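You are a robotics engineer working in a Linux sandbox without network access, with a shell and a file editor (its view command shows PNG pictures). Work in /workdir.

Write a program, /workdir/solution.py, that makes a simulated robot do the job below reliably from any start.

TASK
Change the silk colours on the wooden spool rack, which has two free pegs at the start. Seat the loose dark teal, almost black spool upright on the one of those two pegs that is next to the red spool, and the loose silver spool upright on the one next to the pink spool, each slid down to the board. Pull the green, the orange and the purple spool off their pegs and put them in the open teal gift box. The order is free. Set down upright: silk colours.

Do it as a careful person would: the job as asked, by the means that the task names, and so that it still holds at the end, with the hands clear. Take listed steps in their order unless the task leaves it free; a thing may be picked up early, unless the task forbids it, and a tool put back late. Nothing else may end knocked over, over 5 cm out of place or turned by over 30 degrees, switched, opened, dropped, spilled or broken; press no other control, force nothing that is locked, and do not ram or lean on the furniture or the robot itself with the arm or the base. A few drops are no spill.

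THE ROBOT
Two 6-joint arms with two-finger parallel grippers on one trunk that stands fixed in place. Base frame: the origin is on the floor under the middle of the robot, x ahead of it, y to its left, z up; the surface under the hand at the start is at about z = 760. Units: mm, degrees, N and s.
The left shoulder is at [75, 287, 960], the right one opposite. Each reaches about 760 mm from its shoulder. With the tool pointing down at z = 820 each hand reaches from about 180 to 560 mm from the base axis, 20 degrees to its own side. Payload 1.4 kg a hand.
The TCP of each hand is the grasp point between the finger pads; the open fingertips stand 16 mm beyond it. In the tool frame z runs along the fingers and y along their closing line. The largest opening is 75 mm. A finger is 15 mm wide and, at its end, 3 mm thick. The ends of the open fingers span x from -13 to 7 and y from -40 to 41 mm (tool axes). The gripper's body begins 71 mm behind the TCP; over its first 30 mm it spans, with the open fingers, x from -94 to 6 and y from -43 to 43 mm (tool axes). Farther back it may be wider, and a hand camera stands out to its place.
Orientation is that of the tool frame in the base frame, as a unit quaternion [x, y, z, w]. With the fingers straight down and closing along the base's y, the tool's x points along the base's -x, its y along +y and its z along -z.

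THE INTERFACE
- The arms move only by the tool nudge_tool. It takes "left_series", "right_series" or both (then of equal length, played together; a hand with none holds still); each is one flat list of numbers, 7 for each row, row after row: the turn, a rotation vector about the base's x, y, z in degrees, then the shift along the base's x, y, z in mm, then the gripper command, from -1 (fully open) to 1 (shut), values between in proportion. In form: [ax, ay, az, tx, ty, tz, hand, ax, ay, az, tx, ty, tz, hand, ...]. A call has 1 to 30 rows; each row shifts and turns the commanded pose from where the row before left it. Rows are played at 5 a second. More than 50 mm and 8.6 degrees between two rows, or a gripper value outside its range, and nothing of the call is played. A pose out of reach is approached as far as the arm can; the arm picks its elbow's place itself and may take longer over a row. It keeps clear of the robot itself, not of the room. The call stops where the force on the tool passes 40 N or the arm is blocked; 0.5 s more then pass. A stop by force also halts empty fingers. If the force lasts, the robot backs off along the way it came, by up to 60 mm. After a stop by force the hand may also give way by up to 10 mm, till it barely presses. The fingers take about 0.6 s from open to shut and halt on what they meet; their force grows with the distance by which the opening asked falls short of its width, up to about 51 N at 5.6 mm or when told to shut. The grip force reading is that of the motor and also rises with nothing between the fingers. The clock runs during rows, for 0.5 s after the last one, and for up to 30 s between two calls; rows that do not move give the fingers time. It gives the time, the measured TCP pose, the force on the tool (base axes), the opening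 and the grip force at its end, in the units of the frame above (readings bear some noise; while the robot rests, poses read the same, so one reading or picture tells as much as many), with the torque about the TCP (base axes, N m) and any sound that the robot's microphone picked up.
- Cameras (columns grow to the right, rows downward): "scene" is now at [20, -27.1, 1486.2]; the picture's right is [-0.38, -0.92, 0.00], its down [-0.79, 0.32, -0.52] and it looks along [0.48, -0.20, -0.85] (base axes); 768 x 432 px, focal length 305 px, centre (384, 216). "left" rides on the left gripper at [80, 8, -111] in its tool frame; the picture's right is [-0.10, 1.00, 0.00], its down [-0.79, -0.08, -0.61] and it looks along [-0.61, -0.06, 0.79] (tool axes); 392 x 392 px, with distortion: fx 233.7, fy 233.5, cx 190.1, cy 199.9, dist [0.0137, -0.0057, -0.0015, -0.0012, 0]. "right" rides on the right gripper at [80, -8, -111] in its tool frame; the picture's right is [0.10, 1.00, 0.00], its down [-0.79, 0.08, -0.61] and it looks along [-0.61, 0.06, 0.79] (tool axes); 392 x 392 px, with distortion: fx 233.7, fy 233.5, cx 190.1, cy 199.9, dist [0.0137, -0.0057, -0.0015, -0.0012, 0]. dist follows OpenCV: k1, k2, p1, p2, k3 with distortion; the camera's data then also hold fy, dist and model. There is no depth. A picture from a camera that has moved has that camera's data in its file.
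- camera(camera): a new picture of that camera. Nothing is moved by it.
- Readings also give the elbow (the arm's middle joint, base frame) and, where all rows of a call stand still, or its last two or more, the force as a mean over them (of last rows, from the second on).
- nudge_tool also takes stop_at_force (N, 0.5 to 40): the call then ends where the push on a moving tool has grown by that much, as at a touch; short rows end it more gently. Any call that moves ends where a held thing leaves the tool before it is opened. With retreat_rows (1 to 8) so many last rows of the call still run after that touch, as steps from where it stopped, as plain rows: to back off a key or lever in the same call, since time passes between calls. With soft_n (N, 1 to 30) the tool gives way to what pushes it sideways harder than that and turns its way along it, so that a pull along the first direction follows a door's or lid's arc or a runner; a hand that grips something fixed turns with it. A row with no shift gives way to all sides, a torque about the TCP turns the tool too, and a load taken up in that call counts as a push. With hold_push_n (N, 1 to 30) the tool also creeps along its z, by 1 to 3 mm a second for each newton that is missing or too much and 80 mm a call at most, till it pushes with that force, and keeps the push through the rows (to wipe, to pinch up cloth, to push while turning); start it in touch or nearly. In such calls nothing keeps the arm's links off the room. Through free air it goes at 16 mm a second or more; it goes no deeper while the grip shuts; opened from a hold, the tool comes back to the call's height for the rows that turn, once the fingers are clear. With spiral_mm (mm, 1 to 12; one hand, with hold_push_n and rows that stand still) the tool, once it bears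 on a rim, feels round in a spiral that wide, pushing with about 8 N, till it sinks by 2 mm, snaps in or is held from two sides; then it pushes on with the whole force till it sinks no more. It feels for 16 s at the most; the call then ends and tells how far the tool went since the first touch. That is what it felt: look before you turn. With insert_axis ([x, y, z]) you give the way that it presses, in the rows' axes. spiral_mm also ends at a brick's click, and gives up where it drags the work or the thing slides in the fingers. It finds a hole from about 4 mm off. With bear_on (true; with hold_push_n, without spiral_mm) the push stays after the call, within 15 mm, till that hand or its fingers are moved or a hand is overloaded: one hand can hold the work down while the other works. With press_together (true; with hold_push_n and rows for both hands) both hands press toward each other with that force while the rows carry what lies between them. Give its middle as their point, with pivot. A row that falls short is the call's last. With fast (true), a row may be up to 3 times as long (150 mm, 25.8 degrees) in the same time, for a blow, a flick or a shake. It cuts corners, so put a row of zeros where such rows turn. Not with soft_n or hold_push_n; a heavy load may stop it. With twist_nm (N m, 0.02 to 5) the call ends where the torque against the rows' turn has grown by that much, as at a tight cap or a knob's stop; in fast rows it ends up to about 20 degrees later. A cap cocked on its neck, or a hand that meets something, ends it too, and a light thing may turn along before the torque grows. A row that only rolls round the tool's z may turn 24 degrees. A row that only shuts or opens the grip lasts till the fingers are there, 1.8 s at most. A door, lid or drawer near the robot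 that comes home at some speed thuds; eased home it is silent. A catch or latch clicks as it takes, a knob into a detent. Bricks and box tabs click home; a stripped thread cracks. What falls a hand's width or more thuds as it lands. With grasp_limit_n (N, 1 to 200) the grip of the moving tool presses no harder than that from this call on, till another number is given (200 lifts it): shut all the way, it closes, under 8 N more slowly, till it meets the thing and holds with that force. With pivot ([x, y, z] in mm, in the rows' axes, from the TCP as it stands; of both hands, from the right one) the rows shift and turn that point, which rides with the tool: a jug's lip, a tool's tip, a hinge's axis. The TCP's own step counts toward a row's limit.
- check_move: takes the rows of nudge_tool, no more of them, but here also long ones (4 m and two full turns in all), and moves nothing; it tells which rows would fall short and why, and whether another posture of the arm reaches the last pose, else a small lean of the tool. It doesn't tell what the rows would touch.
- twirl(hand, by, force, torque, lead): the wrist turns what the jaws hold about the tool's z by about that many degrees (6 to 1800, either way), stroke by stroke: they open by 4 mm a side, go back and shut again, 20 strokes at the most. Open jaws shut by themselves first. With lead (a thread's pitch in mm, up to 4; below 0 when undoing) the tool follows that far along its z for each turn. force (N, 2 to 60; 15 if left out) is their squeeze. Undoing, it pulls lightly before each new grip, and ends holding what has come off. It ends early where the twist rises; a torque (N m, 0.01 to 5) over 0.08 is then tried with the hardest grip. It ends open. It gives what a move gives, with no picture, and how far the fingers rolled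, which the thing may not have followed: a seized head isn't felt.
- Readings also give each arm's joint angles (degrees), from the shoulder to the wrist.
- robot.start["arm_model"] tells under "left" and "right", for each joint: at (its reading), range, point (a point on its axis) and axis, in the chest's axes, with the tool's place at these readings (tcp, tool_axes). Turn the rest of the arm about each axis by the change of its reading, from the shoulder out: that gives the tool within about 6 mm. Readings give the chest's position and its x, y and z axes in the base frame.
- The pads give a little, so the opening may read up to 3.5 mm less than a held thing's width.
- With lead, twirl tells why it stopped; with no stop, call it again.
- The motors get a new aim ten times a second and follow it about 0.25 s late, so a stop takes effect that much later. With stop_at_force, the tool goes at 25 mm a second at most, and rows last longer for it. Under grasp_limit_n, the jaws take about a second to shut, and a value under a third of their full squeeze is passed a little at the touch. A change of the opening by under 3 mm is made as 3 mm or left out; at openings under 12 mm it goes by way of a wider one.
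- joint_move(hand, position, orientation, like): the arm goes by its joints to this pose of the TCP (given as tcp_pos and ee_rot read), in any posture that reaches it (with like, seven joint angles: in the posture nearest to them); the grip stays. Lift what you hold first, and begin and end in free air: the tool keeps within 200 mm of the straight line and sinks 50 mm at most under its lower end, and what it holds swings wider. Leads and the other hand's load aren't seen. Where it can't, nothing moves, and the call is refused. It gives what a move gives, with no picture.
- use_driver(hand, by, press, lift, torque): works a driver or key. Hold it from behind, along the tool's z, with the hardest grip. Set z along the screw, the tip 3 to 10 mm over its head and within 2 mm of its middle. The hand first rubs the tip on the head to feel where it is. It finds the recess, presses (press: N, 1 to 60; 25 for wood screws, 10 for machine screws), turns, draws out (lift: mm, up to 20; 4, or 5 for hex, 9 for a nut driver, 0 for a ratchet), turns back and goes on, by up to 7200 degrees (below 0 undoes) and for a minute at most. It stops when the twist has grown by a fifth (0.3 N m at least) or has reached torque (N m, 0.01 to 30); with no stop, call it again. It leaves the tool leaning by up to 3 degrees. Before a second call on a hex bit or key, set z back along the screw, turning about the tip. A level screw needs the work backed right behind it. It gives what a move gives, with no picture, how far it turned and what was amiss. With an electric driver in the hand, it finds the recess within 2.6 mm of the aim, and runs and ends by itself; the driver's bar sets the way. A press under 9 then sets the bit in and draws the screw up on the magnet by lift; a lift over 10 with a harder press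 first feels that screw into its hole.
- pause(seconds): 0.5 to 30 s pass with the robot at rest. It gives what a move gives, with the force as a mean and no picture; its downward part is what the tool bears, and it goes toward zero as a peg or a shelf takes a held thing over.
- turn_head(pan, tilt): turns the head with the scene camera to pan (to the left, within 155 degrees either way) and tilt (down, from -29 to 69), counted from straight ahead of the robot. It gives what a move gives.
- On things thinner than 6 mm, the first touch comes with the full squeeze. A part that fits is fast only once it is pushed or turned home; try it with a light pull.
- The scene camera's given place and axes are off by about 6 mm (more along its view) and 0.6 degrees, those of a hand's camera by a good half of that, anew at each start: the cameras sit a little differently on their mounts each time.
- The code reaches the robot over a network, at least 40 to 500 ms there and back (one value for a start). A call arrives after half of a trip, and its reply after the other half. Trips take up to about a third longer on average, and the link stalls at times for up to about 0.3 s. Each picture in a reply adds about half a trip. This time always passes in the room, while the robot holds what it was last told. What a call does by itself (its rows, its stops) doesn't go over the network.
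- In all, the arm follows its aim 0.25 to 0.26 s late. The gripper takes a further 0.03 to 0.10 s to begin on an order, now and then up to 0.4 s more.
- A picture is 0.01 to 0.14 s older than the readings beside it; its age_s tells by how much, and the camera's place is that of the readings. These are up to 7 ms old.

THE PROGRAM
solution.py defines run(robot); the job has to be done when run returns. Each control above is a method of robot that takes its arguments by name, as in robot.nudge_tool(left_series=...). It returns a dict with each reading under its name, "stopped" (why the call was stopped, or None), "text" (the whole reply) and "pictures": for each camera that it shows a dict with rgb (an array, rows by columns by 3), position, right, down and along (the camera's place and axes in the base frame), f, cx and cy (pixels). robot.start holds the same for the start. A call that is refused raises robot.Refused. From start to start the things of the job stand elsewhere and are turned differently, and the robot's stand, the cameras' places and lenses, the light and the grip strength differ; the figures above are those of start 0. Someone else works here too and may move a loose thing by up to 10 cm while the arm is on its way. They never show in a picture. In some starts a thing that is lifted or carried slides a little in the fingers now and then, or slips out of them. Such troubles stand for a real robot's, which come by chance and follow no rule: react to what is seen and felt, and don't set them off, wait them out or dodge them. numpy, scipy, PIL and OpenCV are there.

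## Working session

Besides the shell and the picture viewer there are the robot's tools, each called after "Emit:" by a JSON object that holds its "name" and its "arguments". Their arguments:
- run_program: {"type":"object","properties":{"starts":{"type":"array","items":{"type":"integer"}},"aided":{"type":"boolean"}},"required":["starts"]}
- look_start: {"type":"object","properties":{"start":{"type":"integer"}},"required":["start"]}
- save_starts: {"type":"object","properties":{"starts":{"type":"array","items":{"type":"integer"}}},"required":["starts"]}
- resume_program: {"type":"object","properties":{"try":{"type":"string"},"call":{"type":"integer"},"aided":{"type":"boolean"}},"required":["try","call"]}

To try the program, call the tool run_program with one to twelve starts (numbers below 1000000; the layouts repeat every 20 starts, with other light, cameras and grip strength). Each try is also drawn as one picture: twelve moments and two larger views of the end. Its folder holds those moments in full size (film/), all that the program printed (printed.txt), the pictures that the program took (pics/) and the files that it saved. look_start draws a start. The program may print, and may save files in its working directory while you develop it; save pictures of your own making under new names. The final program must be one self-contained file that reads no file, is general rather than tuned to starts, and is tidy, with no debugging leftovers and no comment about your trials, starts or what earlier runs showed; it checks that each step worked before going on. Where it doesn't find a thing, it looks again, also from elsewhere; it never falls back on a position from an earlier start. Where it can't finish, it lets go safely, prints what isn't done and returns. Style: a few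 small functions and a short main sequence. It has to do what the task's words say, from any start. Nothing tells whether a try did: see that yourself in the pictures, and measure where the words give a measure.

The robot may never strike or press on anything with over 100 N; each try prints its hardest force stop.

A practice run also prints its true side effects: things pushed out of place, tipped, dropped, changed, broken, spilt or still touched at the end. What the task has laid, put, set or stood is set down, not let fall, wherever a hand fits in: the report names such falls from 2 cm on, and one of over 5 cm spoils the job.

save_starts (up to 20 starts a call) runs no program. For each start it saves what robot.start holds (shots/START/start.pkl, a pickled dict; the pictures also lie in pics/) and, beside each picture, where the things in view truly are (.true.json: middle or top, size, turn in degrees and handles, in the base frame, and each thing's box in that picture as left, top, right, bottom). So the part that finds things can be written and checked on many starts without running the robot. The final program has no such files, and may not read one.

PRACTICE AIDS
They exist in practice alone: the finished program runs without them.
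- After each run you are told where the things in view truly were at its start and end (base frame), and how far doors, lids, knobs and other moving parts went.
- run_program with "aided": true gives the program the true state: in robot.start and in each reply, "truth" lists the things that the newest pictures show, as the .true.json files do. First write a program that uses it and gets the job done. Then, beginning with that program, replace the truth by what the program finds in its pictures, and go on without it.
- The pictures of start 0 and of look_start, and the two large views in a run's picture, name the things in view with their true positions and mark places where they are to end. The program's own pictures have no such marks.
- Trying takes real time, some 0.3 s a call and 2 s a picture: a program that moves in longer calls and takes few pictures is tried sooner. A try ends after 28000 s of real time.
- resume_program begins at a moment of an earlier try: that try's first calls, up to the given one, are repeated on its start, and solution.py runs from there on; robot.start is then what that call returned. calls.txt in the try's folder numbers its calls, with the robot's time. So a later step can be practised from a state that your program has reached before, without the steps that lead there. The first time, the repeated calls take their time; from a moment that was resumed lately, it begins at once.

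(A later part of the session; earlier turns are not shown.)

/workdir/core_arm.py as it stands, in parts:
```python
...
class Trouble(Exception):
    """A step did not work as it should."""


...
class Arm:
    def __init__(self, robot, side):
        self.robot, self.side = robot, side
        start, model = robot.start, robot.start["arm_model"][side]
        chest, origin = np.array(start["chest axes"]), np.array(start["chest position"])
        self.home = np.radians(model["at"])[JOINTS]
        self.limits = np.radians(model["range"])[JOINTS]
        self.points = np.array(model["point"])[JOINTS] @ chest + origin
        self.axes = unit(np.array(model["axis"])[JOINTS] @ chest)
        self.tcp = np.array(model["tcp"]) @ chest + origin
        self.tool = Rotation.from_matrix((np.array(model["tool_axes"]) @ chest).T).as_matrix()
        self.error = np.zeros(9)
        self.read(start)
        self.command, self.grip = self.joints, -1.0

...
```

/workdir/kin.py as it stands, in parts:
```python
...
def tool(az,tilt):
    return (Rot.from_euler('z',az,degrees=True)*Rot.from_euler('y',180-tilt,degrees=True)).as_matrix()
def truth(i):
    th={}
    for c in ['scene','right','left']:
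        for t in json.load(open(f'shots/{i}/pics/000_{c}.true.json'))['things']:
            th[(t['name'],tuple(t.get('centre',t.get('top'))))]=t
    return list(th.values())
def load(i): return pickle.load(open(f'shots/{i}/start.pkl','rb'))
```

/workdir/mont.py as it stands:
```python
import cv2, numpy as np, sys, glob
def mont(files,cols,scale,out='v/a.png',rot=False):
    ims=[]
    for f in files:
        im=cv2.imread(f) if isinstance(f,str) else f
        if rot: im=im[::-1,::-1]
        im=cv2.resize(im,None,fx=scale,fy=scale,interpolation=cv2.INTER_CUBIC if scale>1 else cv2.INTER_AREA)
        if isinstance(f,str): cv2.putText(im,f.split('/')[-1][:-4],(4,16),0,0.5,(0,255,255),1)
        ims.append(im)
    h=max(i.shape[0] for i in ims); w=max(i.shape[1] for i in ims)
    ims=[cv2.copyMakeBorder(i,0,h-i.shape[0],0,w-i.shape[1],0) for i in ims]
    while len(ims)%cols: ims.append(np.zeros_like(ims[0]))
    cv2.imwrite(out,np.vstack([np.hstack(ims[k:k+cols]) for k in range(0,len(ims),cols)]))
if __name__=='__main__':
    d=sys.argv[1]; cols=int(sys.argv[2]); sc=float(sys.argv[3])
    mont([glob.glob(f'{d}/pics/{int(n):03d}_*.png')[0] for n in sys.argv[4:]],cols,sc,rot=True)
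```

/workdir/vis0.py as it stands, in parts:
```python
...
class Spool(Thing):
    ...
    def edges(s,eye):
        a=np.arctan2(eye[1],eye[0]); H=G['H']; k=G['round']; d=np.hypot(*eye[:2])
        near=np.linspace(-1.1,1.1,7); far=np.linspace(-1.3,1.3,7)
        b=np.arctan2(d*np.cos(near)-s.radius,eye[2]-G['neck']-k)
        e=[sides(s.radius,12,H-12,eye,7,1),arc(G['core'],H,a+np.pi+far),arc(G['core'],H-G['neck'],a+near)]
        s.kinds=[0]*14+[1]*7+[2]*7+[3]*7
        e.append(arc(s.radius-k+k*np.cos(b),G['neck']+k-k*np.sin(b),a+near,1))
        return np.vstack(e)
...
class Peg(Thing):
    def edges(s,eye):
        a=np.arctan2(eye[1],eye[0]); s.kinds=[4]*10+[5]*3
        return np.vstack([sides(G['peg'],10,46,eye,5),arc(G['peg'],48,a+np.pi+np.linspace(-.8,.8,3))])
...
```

```bash
mkdir -p /workdir/src; cd /workdir/src; cat > a_base.py <<'E'
"""Change the silk colours on the spool rack.

The head camera finds the rack, the spools and the box. Each hand camera then matches their outlines
to correct both their places and the arm's own joint readings. Lengths are mm, angles radians.
"""
import cv2
import numpy as np
from scipy.linalg import block_diag
from scipy.ndimage import gaussian_filter1d
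from scipy.optimize import linear_sum_assignment
from scipy.spatial.transform import Rotation

UP = np.array([0.0, 0.0, 1.0])
TABLE = 760.0
TRAVEL = 915.0  # height of the tool at which a held spool clears everything
BOARD = np.array([300.0, 125.0, 14.0])
SITES = np.array([[x, y, BOARD[2]] for y in (-31, 31) for x in range(-120, 121, 48)])
PEG_RADIUS, PEG_HEIGHT = 3.0, 48.0
SPOOL_HEIGHT, CORE_RADIUS, COLLAR, SHOULDER = 57.0, 9.7, 5.0, 4.0
BOX, WALL, FLOOR = np.array([98.0, 98.0, 73.0]), 2.0, 3.0


class Trouble(Exception):
    """A step did not work as it should."""


def unit(v):
    return v / np.linalg.norm(v, axis=-1, keepdims=True)


def turn(vector):
    return Rotation.from_rotvec(np.reshape(vector, (-1, 3))).as_matrix().reshape(np.shape(vector) + (3,))


def turn_between(a, b):
    return Rotation.from_matrix(b @ np.swapaxes(a, -1, -2)).as_rotvec()


def apply(rot, vector):
    return np.einsum("...ij,...j->...i", rot, vector)


def leaning(heading, tilt):
    """Orientation of a tool that points down, but tilted towards the heading."""
    return turn(np.multiply.outer(heading, UP)) @ turn([0, np.pi - tilt, 0])


def grid(*axes):
    return np.stack(np.meshgrid(*axes, indexing="ij"), -1).reshape(-1, len(axes))


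def ring(radius, height, angles):
    return np.column_stack(np.broadcast_arrays(radius * np.cos(angles), radius * np.sin(angles), height))
E
cat > b_things.py <<'E'


# Shapes. An outline is rows of (point, tangent, shift of the point per mm of extra radius).

def line(a, b, count, growth=(0, 0, 0)):
    points = a + (np.arange(count)[:, None] + 0.5) / count * (b - a)
    return np.stack(np.broadcast_arrays(points, unit(b - a), growth), 1)


def arc(radius, height, angles, growth=0):
    return np.stack([ring(radius, height, angles), ring(1, 0, angles + np.pi / 2), ring(growth, 0, angles)], 1)


def flanks(radius, low, high, eye, count, growth=0):
    half = np.arccos(min(1, radius / np.hypot(*eye[:2])))
    ways = ring(1, 0, np.arctan2(eye[1], eye[0]) + np.array([-half, half]))
    return np.vstack([line(radius * w + low * UP, radius * w + high * UP, count, growth * w) for w in ways])


def distance(excess):
    """Signed distance to a body, from how far a point lies beyond it along each of its axes."""
    return np.linalg.norm(np.maximum(excess, 0), axis=-1) + np.minimum(excess.max(-1), 0)


class Thing:
    """A rigid shape. cov is the uncertainty of its shift, its turn and its radius."""
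    radius = 0.0
    drift = np.zeros(7)

    def __init__(self, pos, rot=np.eye(3), doubt=np.zeros(7)):
        self.pos, self.rot, self.cov = np.array(pos, float), rot, np.diag(np.square(doubt))

    def local(self, points):
        return (points - self.pos) @ self.rot

    def world(self, points):
        return points @ self.rot.T + self.pos

    def correct(self, step):
        self.pos, self.rot, self.radius = self.pos + step[:3], turn(step[3:6]) @ self.rot, self.radius + step[6]


class Peg(Thing):
    radius, height = PEG_RADIUS, PEG_HEIGHT

    def outline(self, eye):
        return flanks(self.radius, 10, self.height - 2, eye, 6)

    def gap(self, points):
        p = self.local(points)
        return distance(np.stack([np.hypot(p[..., 0], p[..., 1]) - self.radius, p[..., 2] - self.height], -1))

    def hides(self, eye, points):
        eye, way = self.local(eye), (points - eye) @ self.rot + 1e-9
        flat = (way[:, :2] ** 2).sum(1)
        nearest = -way[:, :2] @ eye[:2] / flat
        chord = nearest ** 2 - (eye[:2] @ eye[:2] - (self.radius + 1.5) ** 2) / flat
        half = np.sqrt(np.maximum(chord, 0))
        ends = np.sort((np.array([0, self.height + 1]) - eye[2]) / way[:, 2:], axis=1)
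        return np.maximum(nearest - half, ends[:, 0]).clip(0) < np.minimum(nearest + half, ends[:, 1]).clip(None, 1)


class Spool(Peg):
    radius, height = 13.0, SPOOL_HEIGHT
    drift = np.array([0.3, 0.3, 0, 0, 0, 0, 0.05])

    def outline(self, eye):
        facing, spread = np.arctan2(eye[1], eye[0]), np.linspace(-1.1, 1.1, 7)
        slope = np.arctan2(np.hypot(*eye[:2]) * np.cos(spread) - self.radius, eye[2] - COLLAR - SHOULDER)
        foot = self.radius - SHOULDER * (1 - np.cos(slope)), COLLAR + SHOULDER * (1 - np.sin(slope))
        return np.vstack([flanks(self.radius, 12, self.height - 12, eye, 7, 1),
                          arc(CORE_RADIUS, self.height, facing + spread + np.pi * (eye[2] > self.height)),
                          arc(CORE_RADIUS, self.height - COLLAR, facing + spread),
                          arc(*foot, facing + spread, 1)])

    def cloud(self):
        angles = np.arange(12) * np.pi / 6
        return self.world(np.vstack([ring(self.radius, h, angles) for h in (2, self.height)]))


class Board(Thing):
    size, spacing = BOARD, 10
    blocks = [(BOARD * [0, 0, 0.5], BOARD / 2)]

    def outline(self, eye):
        x, y, height = self.size / [2, 2, 1]
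        corners = np.array([[x, -y, 0], [x, y, 0], [-x, y, 0], [-x, -y, 0]])
        seen, ends = [eye[0] > x, eye[1] > y, eye[0] < -x, eye[1] < -y], []
        for k, (a, b) in enumerate(zip(corners, np.roll(corners, -1, 0))):
            ends += [(a + height * UP, b + height * UP)] + [(a, b)] * int(seen[k])
            ends += [(a, a + height * UP)] * int(seen[k] != seen[k - 1])
        return np.vstack([line(a, b, int(np.linalg.norm(b - a) / self.spacing)) for a, b in ends])

    def gap(self, points):
        points = self.local(points)
        return np.min([distance(np.abs(points - middle) - half) for middle, half in self.blocks], 0)

    def hides(self, eye, points):
        eye, way = self.local(eye), (points - eye) @ self.rot + 1e-9
        spans = np.array([np.sort([(mid - half - eye) / way, (mid + half - eye) / way], 0) for mid, half in self.blocks])
        return (spans[:, 0].max(-1).clip(0) < spans[:, 1].min(-1).clip(None, 1)).any(0)


class Box(Board):
    size, spacing = BOX, 7
    drift = np.array([0.6, 0.6, 0, 0, 0, 0.008, 0])
    blocks = [(np.r_[side * (BOX[:2] - WALL) / 2, BOX[2] / 2], np.r_[np.where(side, WALL, BOX[:2]), BOX[2]] / 2)
              for side in np.array([[1, 0], [0, 1], [-1, 0], [0, -1]])]


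class Fingers(Thing):
    """The gripper in its own frame. Each row of the section is z, back x and thickness of a finger."""
    section = np.array([[16, -3, 2.3], [8, -11, 3.9], [-13, -26.1, 7.3], [-45, -48, 21], [-71, -60, 25]])
    front = 6.2

    def __init__(self, opening):
        super().__init__(np.zeros(3))
        self.half = opening / 2

    def outline(self, eye):
        outer = np.array([[self.front, self.half + thickness, z] for z, _, thickness in self.section[:4]])
        inner = np.array([[-9.2, self.half, 10], [-18.1, self.half, 0], [-26.75, self.half, -14]])
        tip = np.array([[5.2, self.half, 16.3], [5.2, self.half + 2, 16.3]])
        return np.vstack([line(a * mirror, b * mirror, int(np.linalg.norm(b - a) / 3) + 2)
                          for mirror in ([1, 1, 1], [1, -1, 1]) for edge in (outer, inner, tip)
                          for a, b in zip(edge, edge[1:])])

    def clouds(self):
        z, across, outer = grid(np.r_[16:-30:-4, -35:-72:-9], np.linspace(0, 1, 4), [0, 1]).T
        back, thickness = (np.interp(-z, -self.section[:, 0], self.section[:, k]) for k in (1, 2))
        finger = np.c_[self.front + across * (back - self.front), self.half + outer * thickness, z]
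        return finger, finger * [1, -1, 1]
E
cat > c_vision.py <<'E'


# Matching outlines to pictures.

def sample(image, pixels):
    flat = pixels.astype(np.float32).reshape(-1, pixels.shape[-2], 2)
    values = cv2.remap(image, flat[..., 0], flat[..., 1], cv2.INTER_LINEAR, borderMode=cv2.BORDER_REPLICATE)
    return values.reshape(pixels.shape[:-1] + image.shape[2:])


def camera_pose(picture):
    axes = np.array([picture["right"], picture["down"], picture["along"]]).T
    return np.array(picture["position"], float), Rotation.from_matrix(axes).as_matrix()


class View:
    """An undistorted picture and the uncertain pose of its camera."""

    def __init__(self, picture):
        self.f, self.centre = picture["f"], np.array([picture["cx"], picture["cy"]])
        rgb = np.ascontiguousarray(picture["rgb"])
        if "dist" in picture:
            lens, ideal = (np.array([[self.f, 0, self.centre[0]], [0, fy, self.centre[1]], [0, 0, 1]])
                           for fy in (picture["fy"], self.f))
            rgb = cv2.undistort(rgb, lens, np.array(picture["dist"], float), None, ideal)
        self.rgb, self.covered = rgb.astype(np.float32), np.zeros(rgb.shape[:2], np.uint8)

    def place(self, pos, rot, cov, jac=np.eye(6)):
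        """cov belongs to the errors that shift and turn the camera by jac."""
        self.pos, self.rot, self.cov, self.jac, self.error = pos, rot, cov, jac, np.zeros(len(cov))
        return self

    def correct(self, step):
        twist = self.jac @ step
        self.pos, self.rot, self.error = self.pos + twist[:3], turn(twist[3:]) @ self.rot, self.error + step

    def project(self, points):
        seen = (points - self.pos) @ self.rot
        return self.f * seen[..., :2] / np.maximum(seen[..., 2:], 1) + self.centre

    def cover(self, points, margin=4):
        hull = cv2.convexHull(self.project(points).round().astype(np.int32))
        cv2.fillPoly(self.covered, [hull], 1)
        cv2.polylines(self.covered, [hull], True, 1, 2 * margin)

    def outlines(self, things):
        """The visible outline rows, their owners, their pixels and their normals in the picture."""
        parts = [t.outline(t.local(self.pos)) @ t.rot.T + np.outer([1, 0, 0], t.pos) for t in things]
        rows, owner = np.vstack(parts), np.repeat(np.arange(len(parts)), [len(p) for p in parts])
        pixels = self.project(rows[:, 0])
        seen = ((pixels > 5) & (pixels < np.array(self.covered.shape[::-1]) - 6)).all(1)
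        seen &= (rows[:, 0] - self.pos) @ self.rot[:, 2] > 30
        seen[seen] = self.covered[tuple(pixels[seen, ::-1].astype(int).T)] == 0
        for k, thing in enumerate(things):
            others = seen & (owner != k)
            if others.any():
                seen[others] = ~thing.hides(self.pos, rows[others, 0])
        if seen.sum() < 6:
            raise Trouble("nothing known is in view")
        rows, owner, pixels = rows[seen], owner[seen], pixels[seen]
        return rows, owner, pixels, unit(self.project(rows[:, 0] + 0.1 * rows[:, 1]) - pixels)[:, ::-1] * [1, -1]

    def contrast(self, pixels, normals, reach):
        """Edge strength along the normals, with changes of colour counting more than changes of light."""
        steps = np.arange(-reach - 3, reach + 3.1, 0.5)
        lines, along = pixels[:, None] + steps[:, None] * normals[:, None], normals[:, None, ::-1] * [1.5, -1.5]
        colour = sum(sample(self.rgb, lines + k * along) for k in (-1, 0, 1)) / 3 + 20
        change = gaussian_filter1d(colour, 1.4, axis=1, order=1) / gaussian_filter1d(colour, 10, axis=1)
        return steps[6:-6], 2 * np.linalg.norm(change - 0.6 * change.mean(2, keepdims=True), axis=2)[:, 6:-6]

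    def nearest_edges(self, pixels, normals, window):
        steps, strength = self.contrast(pixels, normals, np.ceil(2 * window))
        before, here, after = strength[:, :-2], strength[:, 1:-1], strength[:, 2:]
        scores = here * (here > before) * (here >= after) * np.exp(-0.5 * (steps[1:-1] / window) ** 2)
        best = np.arange(len(scores)), scores.argmax(1)
        fraction = (0.25 * (before - after) / (before + after - 2 * here - 1e-9))[best].clip(-0.25, 0.25)
        return steps[1:-1][best[1]] + fraction, scores[best]

    def slopes(self, things, rows, owner, normals):
        """How far each outline point moves along its normal per error of the camera and of the things."""
        points = rows[:, 0]
        seen = (points - self.pos) @ self.rot
        pull = np.c_[normals, -(normals * seen[:, :2]).sum(1) / seen[:, 2]] * self.f / seen[:, 2:] @ self.rot.T
        own = np.c_[pull, np.cross(points - np.array([t.pos for t in things])[owner], pull), (pull * rows[:, 2]).sum(1)]
        return np.hstack([-np.c_[pull, np.cross(points - self.pos, pull)] @ self.jac]
                         + [own * (owner == k)[:, None] for k in range(len(things))])

    def match(self, things, search=False):
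        """Correct the camera and the things; gives the share of each one's visible outline that fits."""
        parts = [self] + things
        bounds = np.cumsum([0] + [len(p.cov) for p in parts])
        root = block_diag(*[np.linalg.cholesky(p.cov + 1e-12 * np.eye(len(p.cov))) for p in parts])
        total = np.zeros(len(root))
        for window in [0] * search + [6, 4, 3, 2, 2, 1.5, 1.5]:
            rows, owner, pixels, normals = self.outlines(things)
            slopes = self.slopes(things, rows, owner, normals) @ root
            if window:
                offset, strength = self.nearest_edges(pixels, normals, window)
                weight = np.minimum(strength / 0.08, 1) ** 2 / (1 + (2 * offset / window) ** 2) / (0.4 * window) ** 2
                cov = np.linalg.inv(slopes.T @ (slopes * weight[:, None]) + np.eye(len(root)))
                step = cov @ (slopes.T @ (weight * offset) - total)
            else:
                step = self.search(pixels, normals, slopes)
            total += step
            for part, a, b in zip(parts, bounds, bounds[1:]):
                part.correct(root[a:b] @ step)
        for part, a, b in zip(parts, bounds, bounds[1:]):
            part.cov = root[a:b] @ cov @ root[a:b].T
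        fits = (np.abs(offset) < 1) * np.minimum(strength / 0.08, 1)
        return {thing: fits[owner == k].mean() for k, thing in enumerate(things) if (owner == k).sum() >= 6}

    def search(self, pixels, normals, slopes):
        """Random search for the errors that put the outlines on the strongest edges."""
        steps, strength = self.contrast(pixels, normals, 45)
        strength = gaussian_filter1d(np.minimum(strength, 0.1), 3, axis=1)
        ways = np.linalg.svd(slopes, full_matrices=False)[2][:6]
        best, random = np.zeros(len(ways)), np.random.default_rng(0)
        for spread in (1.2, 0.6, 0.3, 0.15):
            trials = np.vstack([best, best + spread * random.standard_normal((4000, len(ways)))])
            cells = ((trials @ ways @ slopes.T - steps[0]) * 2).round().astype(int).clip(0, len(steps) - 1)
            best = trials[strength[np.arange(len(pixels)), cells].mean(1).argmax()]
        return best @ ways
E
cat > d_arm.py <<'E'


# The arms.

class Arm:
    """One arm. error holds the estimated shift of its base and the offsets of its joint readings."""
    used = [0, 1, 3, 4, 5, 6]
    doubt = np.r_[6, 6, 5, np.radians([1.2, 1, 1, 2.5, 2.5, 2.5])]
    drift = np.r_[0.4, 0.4, 0.4, np.radians([0.15, 0.1, 0.1, 0.3, 0.3, 0.4])]

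    def __init__(self, robot, side):
        self.robot, self.side, start = robot, side, robot.start
        model, chest = start["arm_model"][side], np.array(start["chest axes"])
        self.home, self.limits = np.radians(model["at"])[self.used], np.radians(model["range"])[self.used]
        self.points = np.array(model["point"])[self.used] @ chest + start["chest position"]
        self.axes = unit(np.array(model["axis"])[self.used] @ chest)
        self.tcp = np.array(model["tcp"]) @ chest + start["chest position"]
        self.tool = Rotation.from_matrix((np.array(model["tool_axes"]) @ chest).T).as_matrix()
        self.forget()
        self.read(start)
        self.command, self.grip, self.held = self.joints, -1.0, None
        (tcp, tool), (pos, rot) = self.pose(), camera_pose(start["pictures"][side])
        self.mount = (pos - tcp) @ tool, tool.T @ rot, np.diag(np.r_[3, 3, 3, np.radians([0.3] * 3)] ** 2)

    def forget(self):
        self.error, self.cov, self.oriented = np.zeros(9), np.diag(self.doubt ** 2), False

    def forward(self, joints):
        """Position, orientation and Jacobian of the tool."""
        rot, shift, axes, points = np.eye(3), np.zeros(3), [], []
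        for k, (axis, point) in enumerate(zip(self.axes, self.points)):
            step = turn((joints - self.home)[..., k, None] * axis)
            shift, rot = shift + apply(rot, point - step @ point), rot @ step
            axes.append(rot @ axis)
            points.append(rot @ point + shift)
        pos = rot @ self.tcp + shift
        jac = np.stack([np.concatenate([np.cross(a, pos - p), a], -1) for a, p in zip(axes, points)], -1)
        return pos, rot @ self.tool, jac

    def inverse(self, pos, rot, bend=24):
        """Joint readings for rows of poses, and whether each is reached with the elbow bent by so many degrees."""
        low, high = self.limits.T + np.radians([[3], [-3]])
        low[2], weight, joints = np.radians(bend), np.array([1, 1, 1, 200, 200, 200]), np.tile(self.joints, (len(pos), 1))
        for _ in range(16):
            p, r, jac = self.forward(joints + self.error[3:])
            miss, jac = weight * np.c_[pos - self.error[:3] - p, turn_between(r, rot)], weight[:, None] * jac
            if np.abs(miss).max() < 0.03:
                break
            step = np.linalg.solve(jac.mT @ jac + 30 * np.eye(6), jac.mT @ miss[..., None])[..., 0]
            joints = np.clip(joints + step / np.maximum(1, np.abs(step).max(1, keepdims=True) / 0.5), low, high)
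        return joints, np.linalg.norm(miss, axis=1) < 2

    def read(self, reply):
        joints = np.radians(reply[self.side + "_joint angles"])[self.used]
        pos, _, jac = self.forward(joints)
        self.joints = joints + np.linalg.pinv(jac[:3]) @ (reply[self.side + "_tcp_pos"] - pos)
        self.opening = reply[self.side + "_opening"]

    def pose(self):
        pos, rot, _ = self.forward(self.joints + self.error[3:])
        return pos + self.error[:3], rot

    def bearing(self, pos):
        return np.arctan2(pos[1] - self.points[0, 1], pos[0] - self.points[0, 0])

    def play(self, commands, **options):
        pos, rot, _ = self.forward(np.vstack([self.command, commands]))
        rows = np.c_[np.degrees(turn_between(rot[:-1], rot[1:])), np.diff(pos, axis=0), np.full(len(commands), self.grip)]
        for k in range(0, len(rows), 30):
            reply = self.robot.nudge_tool(**{self.side + "_series": rows[k:k + 30].ravel().tolist()}, **options)
            self.read(reply)
            if reply["stopped"]:
                self.command = self.joints
                raise Trouble(f"the {self.side} arm stopped: {reply['stopped']}")
        self.command = commands[-1]

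    def move(self, pos, rot, speed=20):
        """One straight move of about speed mm a row; the command keeps its lead over the soft joints."""
        here, facing = self.pose()
        twist = turn_between(facing, rot)
        count = int(1.3 * max(np.linalg.norm(pos - here), 280 * np.linalg.norm(twist)) / speed + 1.5)
        share = np.r_[1:count + 1, count][:, None] / count
        share -= 0.1 * np.sin(2 * np.pi * share)
        joints, reached = self.inverse(here + share * (pos - here), turn(share * twist) @ facing)
        if not reached[-1]:
            raise Trouble(f"a place is out of the {self.side} arm's reach")
        self.play(joints + np.clip(self.command - self.joints, -0.045, 0.045))

    def settle(self, pos, rot, within=1.0, tries=4):
        """Move until the tool has arrived, sideways by within mm and in height by twice that."""
        for _ in range(tries):
            miss = pos - self.pose()[0]
            if np.hypot(*miss[:2]) < within and abs(miss[2]) < 2 * within:
                break
            self.move(pos, rot)
        return pos - self.pose()[0]

    def glide(self, pos, rot, stage):
        """Go up or down to the pose in stages, each of which undoes the sideways stray of the last."""
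        height = self.pose()[0][2]
        for z in np.linspace(height, pos[2], int(abs(pos[2] - height) / stage) + 2)[1:]:
            self.move(np.r_[pos[:2], z], rot, speed=6)

    def set_opening(self, opening, **options):
        self.grip = float(np.clip(1 - opening / 37.5, -1, 1))
        self.play(np.tile(self.command, (3, 1)), **options)

    def cloud(self, opening):
        """Points on the fingers, the gripper's body and the hand camera, in the tool frame."""
        body = grid([-90, -40, 6], np.linspace(-45, 45, 6), [-71, -100])
        ball = unit(grid([-1, 0, 1], [-1, 0, 1], [-1, -0.3, 0.3, 1]))
        return np.vstack([*Fingers(opening).clouds(), body, self.mount[0] - 12 * self.mount[1][:, 2] + 27 * ball])

    def look(self, things):
        """Take a picture and correct the camera's mount, the held spool, the arm and the things by it."""
        view = View(self.robot.camera(camera=self.side)["pictures"][self.side]).place(*self.mount)
        fingers, fits = Fingers(self.opening), {}
        if self.opening > 30 and not self.held:
            view.match([fingers], search=not self.oriented)
            self.mount = view.pos, view.rot, view.cov + np.diag([0.04] * 3 + [1e-7] * 3)
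        for cloud in (*fingers.clouds(), grid([-80, 8], [-70, 70], [-71, -95])):
            view.cover(cloud)
        if self.held:
            self.held.cov += np.diag(np.r_[1.5, 0.3, 1.5, 0.01, 0.03, 0.01, 0] ** 2)
            fits = view.place(*self.mount[:2], np.zeros((6, 6))).match([self.held])
            view.cover(self.held.cloud())
        pos, rot, jac = self.forward(self.joints + self.error[3:])
        lever = rot @ self.mount[0]
        jac[:3] += np.cross(jac[3:].T, lever).T
        view.place(pos + self.error[:3] + lever, rot @ self.mount[1], self.cov + np.diag(self.drift ** 2), np.c_[np.eye(6, 3), jac])
        for thing in things:
            thing.cov = thing.cov + np.diag(thing.drift ** 2)
        fits.update(view.match(things, search=not self.oriented))
        self.error, self.cov, self.oriented = self.error + view.error, view.cov, True
        return fits
E
cd ..; cat > t11.py <<'E'
import pickle,time,sys
src=''.join(open(f'src/{n}.py').read() for n in('a_base','b_things','c_vision','d_arm')); exec(src)
from mont import mont
np.set_printoptions(precision=1,suppress=True,linewidth=200)
def world(th,rng):
    out=[]
    for t in th:
        Y=turn(np.radians(t.get('yaw',0))*UP)
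        if t['name']=='spool rack':
            b=Board(t['centre'][:2]+[760],Y); out+=[b]+[Peg(p) for p in b.world(SITES)]
        elif t['name']=='gift box': out.append(Box(np.r_[t['centre'][:2]+rng.normal(0,2,2),760],Y,[3,3,0,0,0,.04,0]))
        elif 'silk' in t['name']: out.append(Spool(np.r_[t['centre'][:2]+rng.normal(0,1.5,2),t['foot_top_z'][0]],doubt=[2,2,0,0,0,0,1]))
    return out
st,LOG=pickle.load(open('runs/004_start3/log.pkl','rb'))
th=LOG[2]['truth']
class Rb:
    start=st
    def camera(s,camera): return dict(pictures={camera:s.pic})
rb=Rb()
for fresh in(1,0):
    W=world(th,np.random.default_rng(0)); arms={h:Arm(rb,h) for h in('left','right')}
    for L in LOG:
        if L['tag']!='view' or 'pic' not in L: continue
        if fresh: arms[L['h']]=Arm(rb,L['h']); W=world(th,np.random.default_rng(0))
        a=arms[L['h']]; a.read(L['r']); rb.pic=L['pic']; p0=a.pose()[0]; t=time.time(); f=a.look(W)
        print(L['h'][0],len(f),round(np.mean(list(f.values())),2),round(min(f.values()),2),a.pose()[0]-p0,np.degrees(a.error[3:]),a.mount[0],round(time.time()-t,2))
E
python3 t11.py
```

```text
l 6 0.85 0.7 [ 3.1  2.1 -1.3] [ 0.2  0.1 -0.   0.2  0.2 -3.8] [  76.8   11.2 -113.6] 0.21
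l 5 0.81 0.53 [ 2.9  1.6 -1.2] [ 0.2  0.1  0.   0.1 -0.1 -3.8] [  76.7   10.9 -113.7] 0.13
l 5 0.83 0.67 [ 4.4  0.9 -3.7] [ 0.1  0.3 -0.  -0.  -0.1 -4.4] [  76.8   10.7 -113.5] 0.11
l 3 0.92 0.81 [11.2 -1.9 -6. ] [-0.1  0.8 -0.3  1.2 -0.7 -4.5] [  76.9   10.7 -113.6] 0.1
l 4 0.84 0.78 [ 3.8  2.5 -3.9] [-0.   0.3  0.   0.  -0.5 -4.5] [  76.8   10.7 -113.6] 0.12
l 5 0.86 0.73 [ 0.7  1.6 -1.4] [ 0.2  0.1 -0.1  0.7 -0.6 -4.4] [  77.    10.8 -113.6] 0.15
l 3 0.86 0.79 [ 6.5  3.7 -4.2] [-0.4  0.3 -0.1  0.4 -2.3 -5.8] [  76.8   10.7 -113.6] 0.12
l 3 0.99 0.97 [ 9.5 -6.1 -8.3] [ 0.3  0.8 -0.2  0.5 -0.2 -4.5] [  76.9   10.7 -113.7] 0.09
l 6 0.9 0.78 [-0.4 -0.6 -0.7] [ 0.5  0.1 -0.1  0.8  0.  -4. ] [  76.9   10.6 -113.5] 0.18
l 5 0.85 0.67 [ 1.3  1.2 -0.5] [ 0.2  0.1 -0.1  0.6 -0.1 -3.7] [  76.7   10.8 -113.6] 0.17
l 5 0.84 0.71 [ 2.3 -1.1 -2.8] [ 0.4  0.3 -0.  -0.1  0.4 -3.9] [  76.8   10.8 -113.7] 0.18
l 6 0.89 0.72 [ 3.1  1.9 -4.7] [ 0.1  0.3  0.3 -1.2 -0.4 -4. ] [  76.6   10.7 -113.8] 0.16
r 6 0.85 0.77 [0.6 3.  2.4] [-0.4 -0.7  0.1 -2.5 -1.   2.5] [  79.4   -5.  -113.4] 0.11
r 5 0.82 0.75 [-0.2  2.4  3.3] [-0.4 -0.7  0.1 -2.3 -1.   2.4] [  79.3   -4.8 -113.2] 0.13
r 5 0.88 0.86 [-0.9  2.   4.4] [-0.5 -0.8 -0.1 -1.9 -1.5  2.2] [  79.3   -4.8 -113.2] 0.13
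r 6 0.93 0.87 [-0.5  2.2  4.2] [-0.5 -0.8 -0.  -2.  -1.3  2.3] [  79.4   -5.  -113.5] 0.22
r 6 0.89 0.79 [-1.7  4.6  2.9] [-0.1 -0.7 -0.  -2.3 -0.9  2.4] [  79.5   -4.7 -113.4] 0.21
r 5 0.86 0.5 [0.2 5.4 1.5] [-0.1 -0.5  0.  -2.1 -0.7  2.6] [  79.6   -5.  -113.6] 0.18
r 5 0.93 0.89 [1.6 5.4 0.1] [-0.1 -0.3 -0.  -2.4 -0.9  2.1] [  79.5   -4.9 -113.7] 0.17
r 6 0.89 0.83 [ 1.4  2.6 -0.1] [-0.4 -0.5  0.1 -2.5 -1.2  2.1] [  79.4   -4.7 -113.2] 0.18
r 6 0.85 0.74 [-0.8  2.6  3.5] [-0.3 -0.6  0.  -2.3 -0.8  2.6] [  79.4   -4.9 -113.5] 0.13
r 6 0.91 0.83 [0.7 4.5 3.5] [-0.1 -0.5  0.1 -2.1 -0.7  2.5] [  79.8   -4.9 -114. ] 0.13
r 5 0.86 0.74 [2.  4.9 1.3] [-0.2 -0.5  0.1 -2.6 -1.2  1.9] [  79.4   -5.1 -113.9] 0.11
r 5 0.91 0.8 [0.7 3.9 3.1] [-0.3 -0.6  0.  -2.1 -1.2  2.3] [  79.4   -5.  -113.2] 0.13
l 6 0.85 0.7 [ 3.1  2.1 -1.3] [ 0.2  0.1 -0.   0.2  0.2 -3.8] [  76.8   11.2 -113.6] 0.16
l 5 0.85 0.65 [ 0.3 -0.3 -0.7] [ 0.1  0.3 -0.  -0.1  0.1 -3.7] [  76.7   11.2 -113.7] 0.06
l 5 0.84 0.7 [ 0.2  0.6 -1.3] [-0.   0.4 -0.1 -0.1 -0.2 -4.3] [  76.7   11.  -113.6] 0.05
l 3 0.83 0.77 [ 1.5  0.1 -1.1] [-0.5  0.5  0.3 -0.5 -0.5 -4.5] [  76.7   10.9 -113.7] 0.06
l 4 0.8 0.69 [ 0.4 -0.5 -0.1] [-0.5  0.5  0.2 -0.5 -0.8 -4.9] [  76.7   10.8 -113.7] 0.07
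l 5 0.83 0.69 [-2.4 -1.5  1.7] [-0.4  0.1 -0.   0.3 -0.7 -4.8] [  76.7   10.8 -113.7] 0.06
l 4 0.74 0.66 [ 1.8  1.9 -1.5] [-0.6  0.1  0.   0.3 -0.7 -4.7] [  76.8   10.7 -113.7] 0.06
l 3 0.84 0.79 [-1.5 -2.8 -0. ] [-0.2 -0.1  0.2  0.3 -0.6 -4.6] [  76.8   10.6 -113.7] 0.04
l 6 0.9 0.78 [-1.5 -1.1  1.8] [ 0.  -0.3  0.1  0.8 -0.1 -4.5] [  76.8   10.6 -113.7] 0.06
l 5 0.85 0.67 [1.7 1.9 0.2] [-0.2 -0.3  0.2  0.8 -0.2 -4.7] [  76.8   10.6 -113.7] 0.05
l 5 0.86 0.74 [-1.3 -0.7  0.4] [-0.3 -0.4  0.5  0.4 -0.2 -4.7] [  76.8   10.6 -113.7] 0.05
l 6 0.87 0.77 [ 1.3  0.8 -0.1] [-0.4 -0.5  0.7  0.2 -0.2 -4.5] [  76.7   10.6 -113.8] 0.06
r 6 0.85 0.74 [-0.4  3.5  2.8] [-0.3 -0.8  0.1 -2.6 -0.8  2.6] [  79.4   -5.  -113.4] 0.15
r 5 0.83 0.75 [-0.1 -1.3  0.2] [-0.4 -0.8  0.1 -2.4 -0.8  2.5] [  79.2   -5.1 -113.3] 0.07
r 5 0.9 0.85 [ 0.1 -0.3  0.6] [-0.5 -0.9  0.2 -2.3 -1.1  2.3] [  79.1   -5.2 -113.3] 0.07
r 6 0.91 0.86 [ 0.4 -0.3  0.2] [-0.6 -0.9  0.1 -2.3 -1.   2.4] [  79.1   -5.4 -113.4] 0.07
r 6 0.89 0.79 [-1.2  2.6 -0.9] [-0.2 -0.8 -0.  -2.2 -1.   2.5] [  79.1   -5.4 -113.5] 0.07
r 5 0.91 0.8 [ 0.5 -1.2 -0. ] [-0.2 -0.8 -0.  -2.2 -0.6  2.5] [  79.2   -5.5 -113.6] 0.06
r 5 0.92 0.81 [-0.5  1.7 -0.9] [ 0.  -0.7 -0.1 -2.2 -0.6  2.6] [  79.2   -5.6 -113.6] 0.06
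r 6 0.88 0.81 [ 0.7 -1.5 -0.2] [-0.1 -0.7 -0.1 -2.3 -0.6  2.9] [  79.1   -5.6 -113.5] 0.07
r 6 0.83 0.75 [ 0.2 -0.5  0.1] [-0.2 -0.7 -0.1 -2.3 -0.5  2.9] [  79.1   -5.7 -113.5] 0.07
r 6 0.91 0.86 [-0.3 -0.2  0.5] [-0.2 -0.7 -0.2 -2.2 -0.5  2.6] [  79.2   -5.7 -113.7] 0.07
r 5 0.87 0.71 [-0.2  2.1 -0.2] [-0.1 -0.8 -0.1 -2.3 -0.8  2.6] [  79.1   -5.8 -113.8] 0.06
r 5 0.89 0.81 [ 0.6 -1.4  0.5] [-0.2 -0.8 -0.1 -2.2 -0.6  2.7] [  79.1   -5.9 -113.6] 0.07
```

```bash
cd /workdir; python3 -c "
import pickle
st,LOG=pickle.load(open('runs/004_start3/log.pkl','rb'))
print([t['name'] for t in LOG[2]['truth']]); print([t['name'] for t in st['truth']])
st,r=pickle.load(open('runs/005_start17/scene.pkl','rb')); print(r.keys()); print(LOG[4]['r']['text'][:700])
"; cat runs/005_start17/printed.txt | head
```

```text
['spare silk spool', 'second front peg', 'spare silk spool', 'fourth front peg', 'silk thread spool', 'gift box', 'silk thread spool', 'silk thread spool', 'stone tray', 'cotton swab', 'cotton swab', 'steel dish', 'silicone mat', 'lid', 'lid', 'bead jar']
['spare silk spool', 'second front peg', 'spare silk spool', 'fourth front peg', 'silk thread spool', 'gift box', 'silk thread spool', 'silk thread spool', 'silk thread spool', 'silk thread spool', 'silk thread spool', 'silk thread spool', 'silk thread spool', 'silk thread spool', 'spool rack', 'silk thread spool']
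dict_keys(['stopped', 'text', 'taken', 'pictures'])
clock: 35.1
left_tcp_pos: [494.7, 11.3, 882.0]
left_ee_rot: [0.315, 0.893, -0.106, 0.303]
left_contact_force: [-4.0, 3.2, 0.0]
left_mean force: [-3.52, 2.68, 0.26]
left_wrist_torque: [0.01, 0.04, 0.04]
left_opening: 75.0
left_grasp_force: 0.1
left_joint angles: [32.8, 34.8, 0.0, 86.8, 21.0, 86.4, -4.8]
left_elbow: [203.1, 207.1, 1176.9]
right_tcp_pos: [227.8, -479.5, 1002.2]
right_ee_rot: [0.383, 0.924, -0.002, -0.002]
right_contact_force: [-0.9, 1.5, -0.4]
right_mean force: [-0.92, 1.57, -0.48]
right_wrist_torque: [-0.02, 0.05, 0.0]
right_opening: 75.0
right_grasp_force: 0.1
right_joint angles: [-46.5, 4.1, 0.0, 95.4, 80.7, 90.3, -1.5]
right_elbow: [87.1, -328.0, 1222.9]
chest position: [-0
```

```bash
cd /workdir/src; cat > e_survey.py <<'E'


# Finding things with the head camera.

CELL = 3.0
AREA = np.arange(150, 850, CELL), np.arange(-650, 650, CELL)


def hsv(rgb):
    return np.moveaxis(cv2.cvtColor(np.float32(rgb).reshape(-1, 1, 3) / 255, cv2.COLOR_RGB2HSV).reshape(np.shape(rgb)), -1, 0)


def from_above(view, height):
    """The picture as a map of the level plane at this height."""
    return sample(view.rgb, view.project(grid(*AREA, [height])).reshape(len(AREA[0]), -1, 2))


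def peaks(scores, count, apart):
    """The cells of the highest separate peaks of a map."""
    cells = np.argwhere(scores == cv2.dilate(scores, np.ones((2 * int(apart / CELL) + 1,) * 2)))
    return [tuple(cell) for cell in cells[np.argsort(-scores[tuple(cells.T)])[:count]]]


def on_table(cell):
    return np.array([AREA[0][cell[0]], AREA[1][cell[1]], TABLE])


def find_block(view, kind, likeness):
    """The board or box that best fills a rectangle of the likeness map and whose edges show."""
    offsets, yaws, maps = grid(*[np.arange(-65, 66) * CELL] * 2, [0]), np.radians(np.arange(0, 180, 4)), []
    for yaw in yaws:
        beyond = (np.abs(offsets @ turn(yaw * UP)) - kind.size / 2).max(1).reshape(131, 131)
        inside, around = beyond < 0, (beyond > 3) & (beyond < 24)
        maps.append(cv2.filter2D(np.float32(likeness), -1, inside / inside.sum() - around / around.sum()))
    maps, found = np.array(maps), []
    for cell in peaks(maps.max(0), 4, 30):
        scores = maps[(slice(None), *cell)]
        block = kind(on_table(cell), turn(yaws[scores.argmax()] * UP), [6, 6, 0, 0, 0, 0.06, 0])
        if in_sight(view, block.pos):
            found.append((scores.max() * view.match([block], search=True).get(block, 0), block))
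    return max(found, key=lambda pair: pair[0], default=(0, None))


def in_sight(view, point):
    pixel = view.project(point)
    return (pixel > 25).all() and (pixel < np.array(view.covered.shape[::-1]) - 25).all()


def thread_colour(view, spool):
    eye = spool.local(view.pos)
    angles = np.arctan2(eye[1], eye[0]) + np.linspace(-0.5, 0.5, 5)
    points = spool.world(np.vstack([ring(12, height, angles) for height in range(20, 42, 3)]))
    return np.median(sample(view.rgb, view.project(points)), 0)


def collar_map(view, height):
    """How much each cell looks like the white top of a spool that stands at this height."""
    pale = np.log(from_above(view, height + SPOOL_HEIGHT - 2).min(2) + 20)
    radius = np.linalg.norm(grid(*[np.arange(-7, 8) * CELL] * 2), axis=1).reshape(15, 15)
    collar, around = (radius > 5) & (radius < 11), (radius > 15) & (radius < 21)
    return cv2.filter2D(pale, -1, collar / collar.sum() - around / around.sum())
E
cd ..; cat > t12.py <<'E'
import pickle,time,sys
import kin
src=''.join(open(f'src/{n}.py').read() for n in('a_base','b_things','c_vision','d_arm','e_survey')); exec(src)
from mont import mont
np.set_printoptions(precision=2,suppress=True,linewidth=200)
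ims=[]
pics=[(i,kin.load(i)['pictures']['scene']) for i in range(20)]+[(17,pickle.load(open('runs/005_start17/scene.pkl','rb'))[1]['pictures']['scene'])]
for i,pic in pics:
    th=kin.truth(i); v=View(pic).place(*camera_pose(pic),np.zeros((6,6)))
    h,s,val=hsv(from_above(v,774)); wood=(h>22)&(h<52)&(s>.25)&(s<.75)&(val>.3)
    sc,b=find_block(v,Board,wood); t=[t for t in th if t['name']=='spool rack'][0]
    o=f"{i} rack {sc:.2f} {np.round(b.pos[:2]-t['centre'][:2])} {(np.degrees(np.arctan2(b.rot[1,0],b.rot[0,0]))-t['yaw']+90)%180-90:.1f}"
    top=from_above(v,833); h,s,val=hsv(top); grey=(s<.3)
    sc,b=find_block(v,Box,grey); t=[t for t in th if t['name']=='gift box'][0]
    o+=f" box {sc:.2f} {np.round(b.pos[:2]-t['centre'][:2])} {(np.degrees(np.arctan2(b.rot[1,0],b.rot[0,0]))-t['yaw']+45)%90-45:.1f}"
    print(o)
    c=((np.array(t['centre'][:2])-[150,-650])/3).astype(int); ims.append(top[c[0]-30:c[0]+30,c[1]-30:c[1]+30,::-1].astype(np.uint8))
mont(ims,7,3)
E
python3 t12.py
```

```text
0 rack 0.44 [-1.  5.] 0.5 box 0.45 [-9.  3.] 2.0
1 rack 0.44 [1. 8.] -0.3 box 0.67 [-1.  7.] -0.0
2 rack 0.46 [-4. -4.] 0.2 box 0.89 [-6. -3.] 1.6
3 rack 0.13 [ 334. -593.] 58.0 box 0.86 [ 10. -10.] 0.2
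4 rack 0.27 [18. 16.] 0.0 box 0.36 [14. 20.] 3.2
5 rack 0.45 [16. -2.] -0.1 box 0.87 [16.  0.] -0.1
6 rack 0.47 [0. 1.] 0.0 box 0.17 [-325. -643.] 16.1
7 rack 0.31 [273. 763.] 89.9 box 0.80 [-2.  2.] 1.1
8 rack 0.09 [-4. -6.] -0.2 box 0.27 [ -5. -11.] -8.9
9 rack 0.42 [-2.  5.] 1.0 box 0.15 [-303. -624.] 14.9
10 rack 0.36 [-10.  -0.] 0.9 box 0.90 [-14.   2.] 0.3
11 rack 0.34 [17.  5.] -0.5 box 0.87 [20.  7.] -0.0
12 rack 0.13 [307. 749.] 42.1 box 0.90 [-9. -1.] 0.4
13 rack 0.23 [11.  6.] -0.5 box 0.86 [13. 11.] -0.2
14 rack 0.53 [ 3. -1.] -0.8 box 0.63 [ 8. -1.] -0.7
15 rack 0.25 [-8. 11.] -0.6 box 0.62 [-7.  8.] -0.4
16 rack 0.56 [ 7. -2.] -0.0 box 0.14 [ -78. -596.] 0.3
17 rack 0.55 [15.  2.] 0.3 box 0.87 [11.  2.] 1.0
18 rack 0.05 [10.  3.] -0.5 box 0.35 [-312. -642.] -42.1
19 rack 0.20 [336. 780.] 27.5 box 0.93 [-3.  4.] -0.2
17 rack 0.61 [15.  4.] 0.3 box 0.84 [11.  3.] 0.3
```

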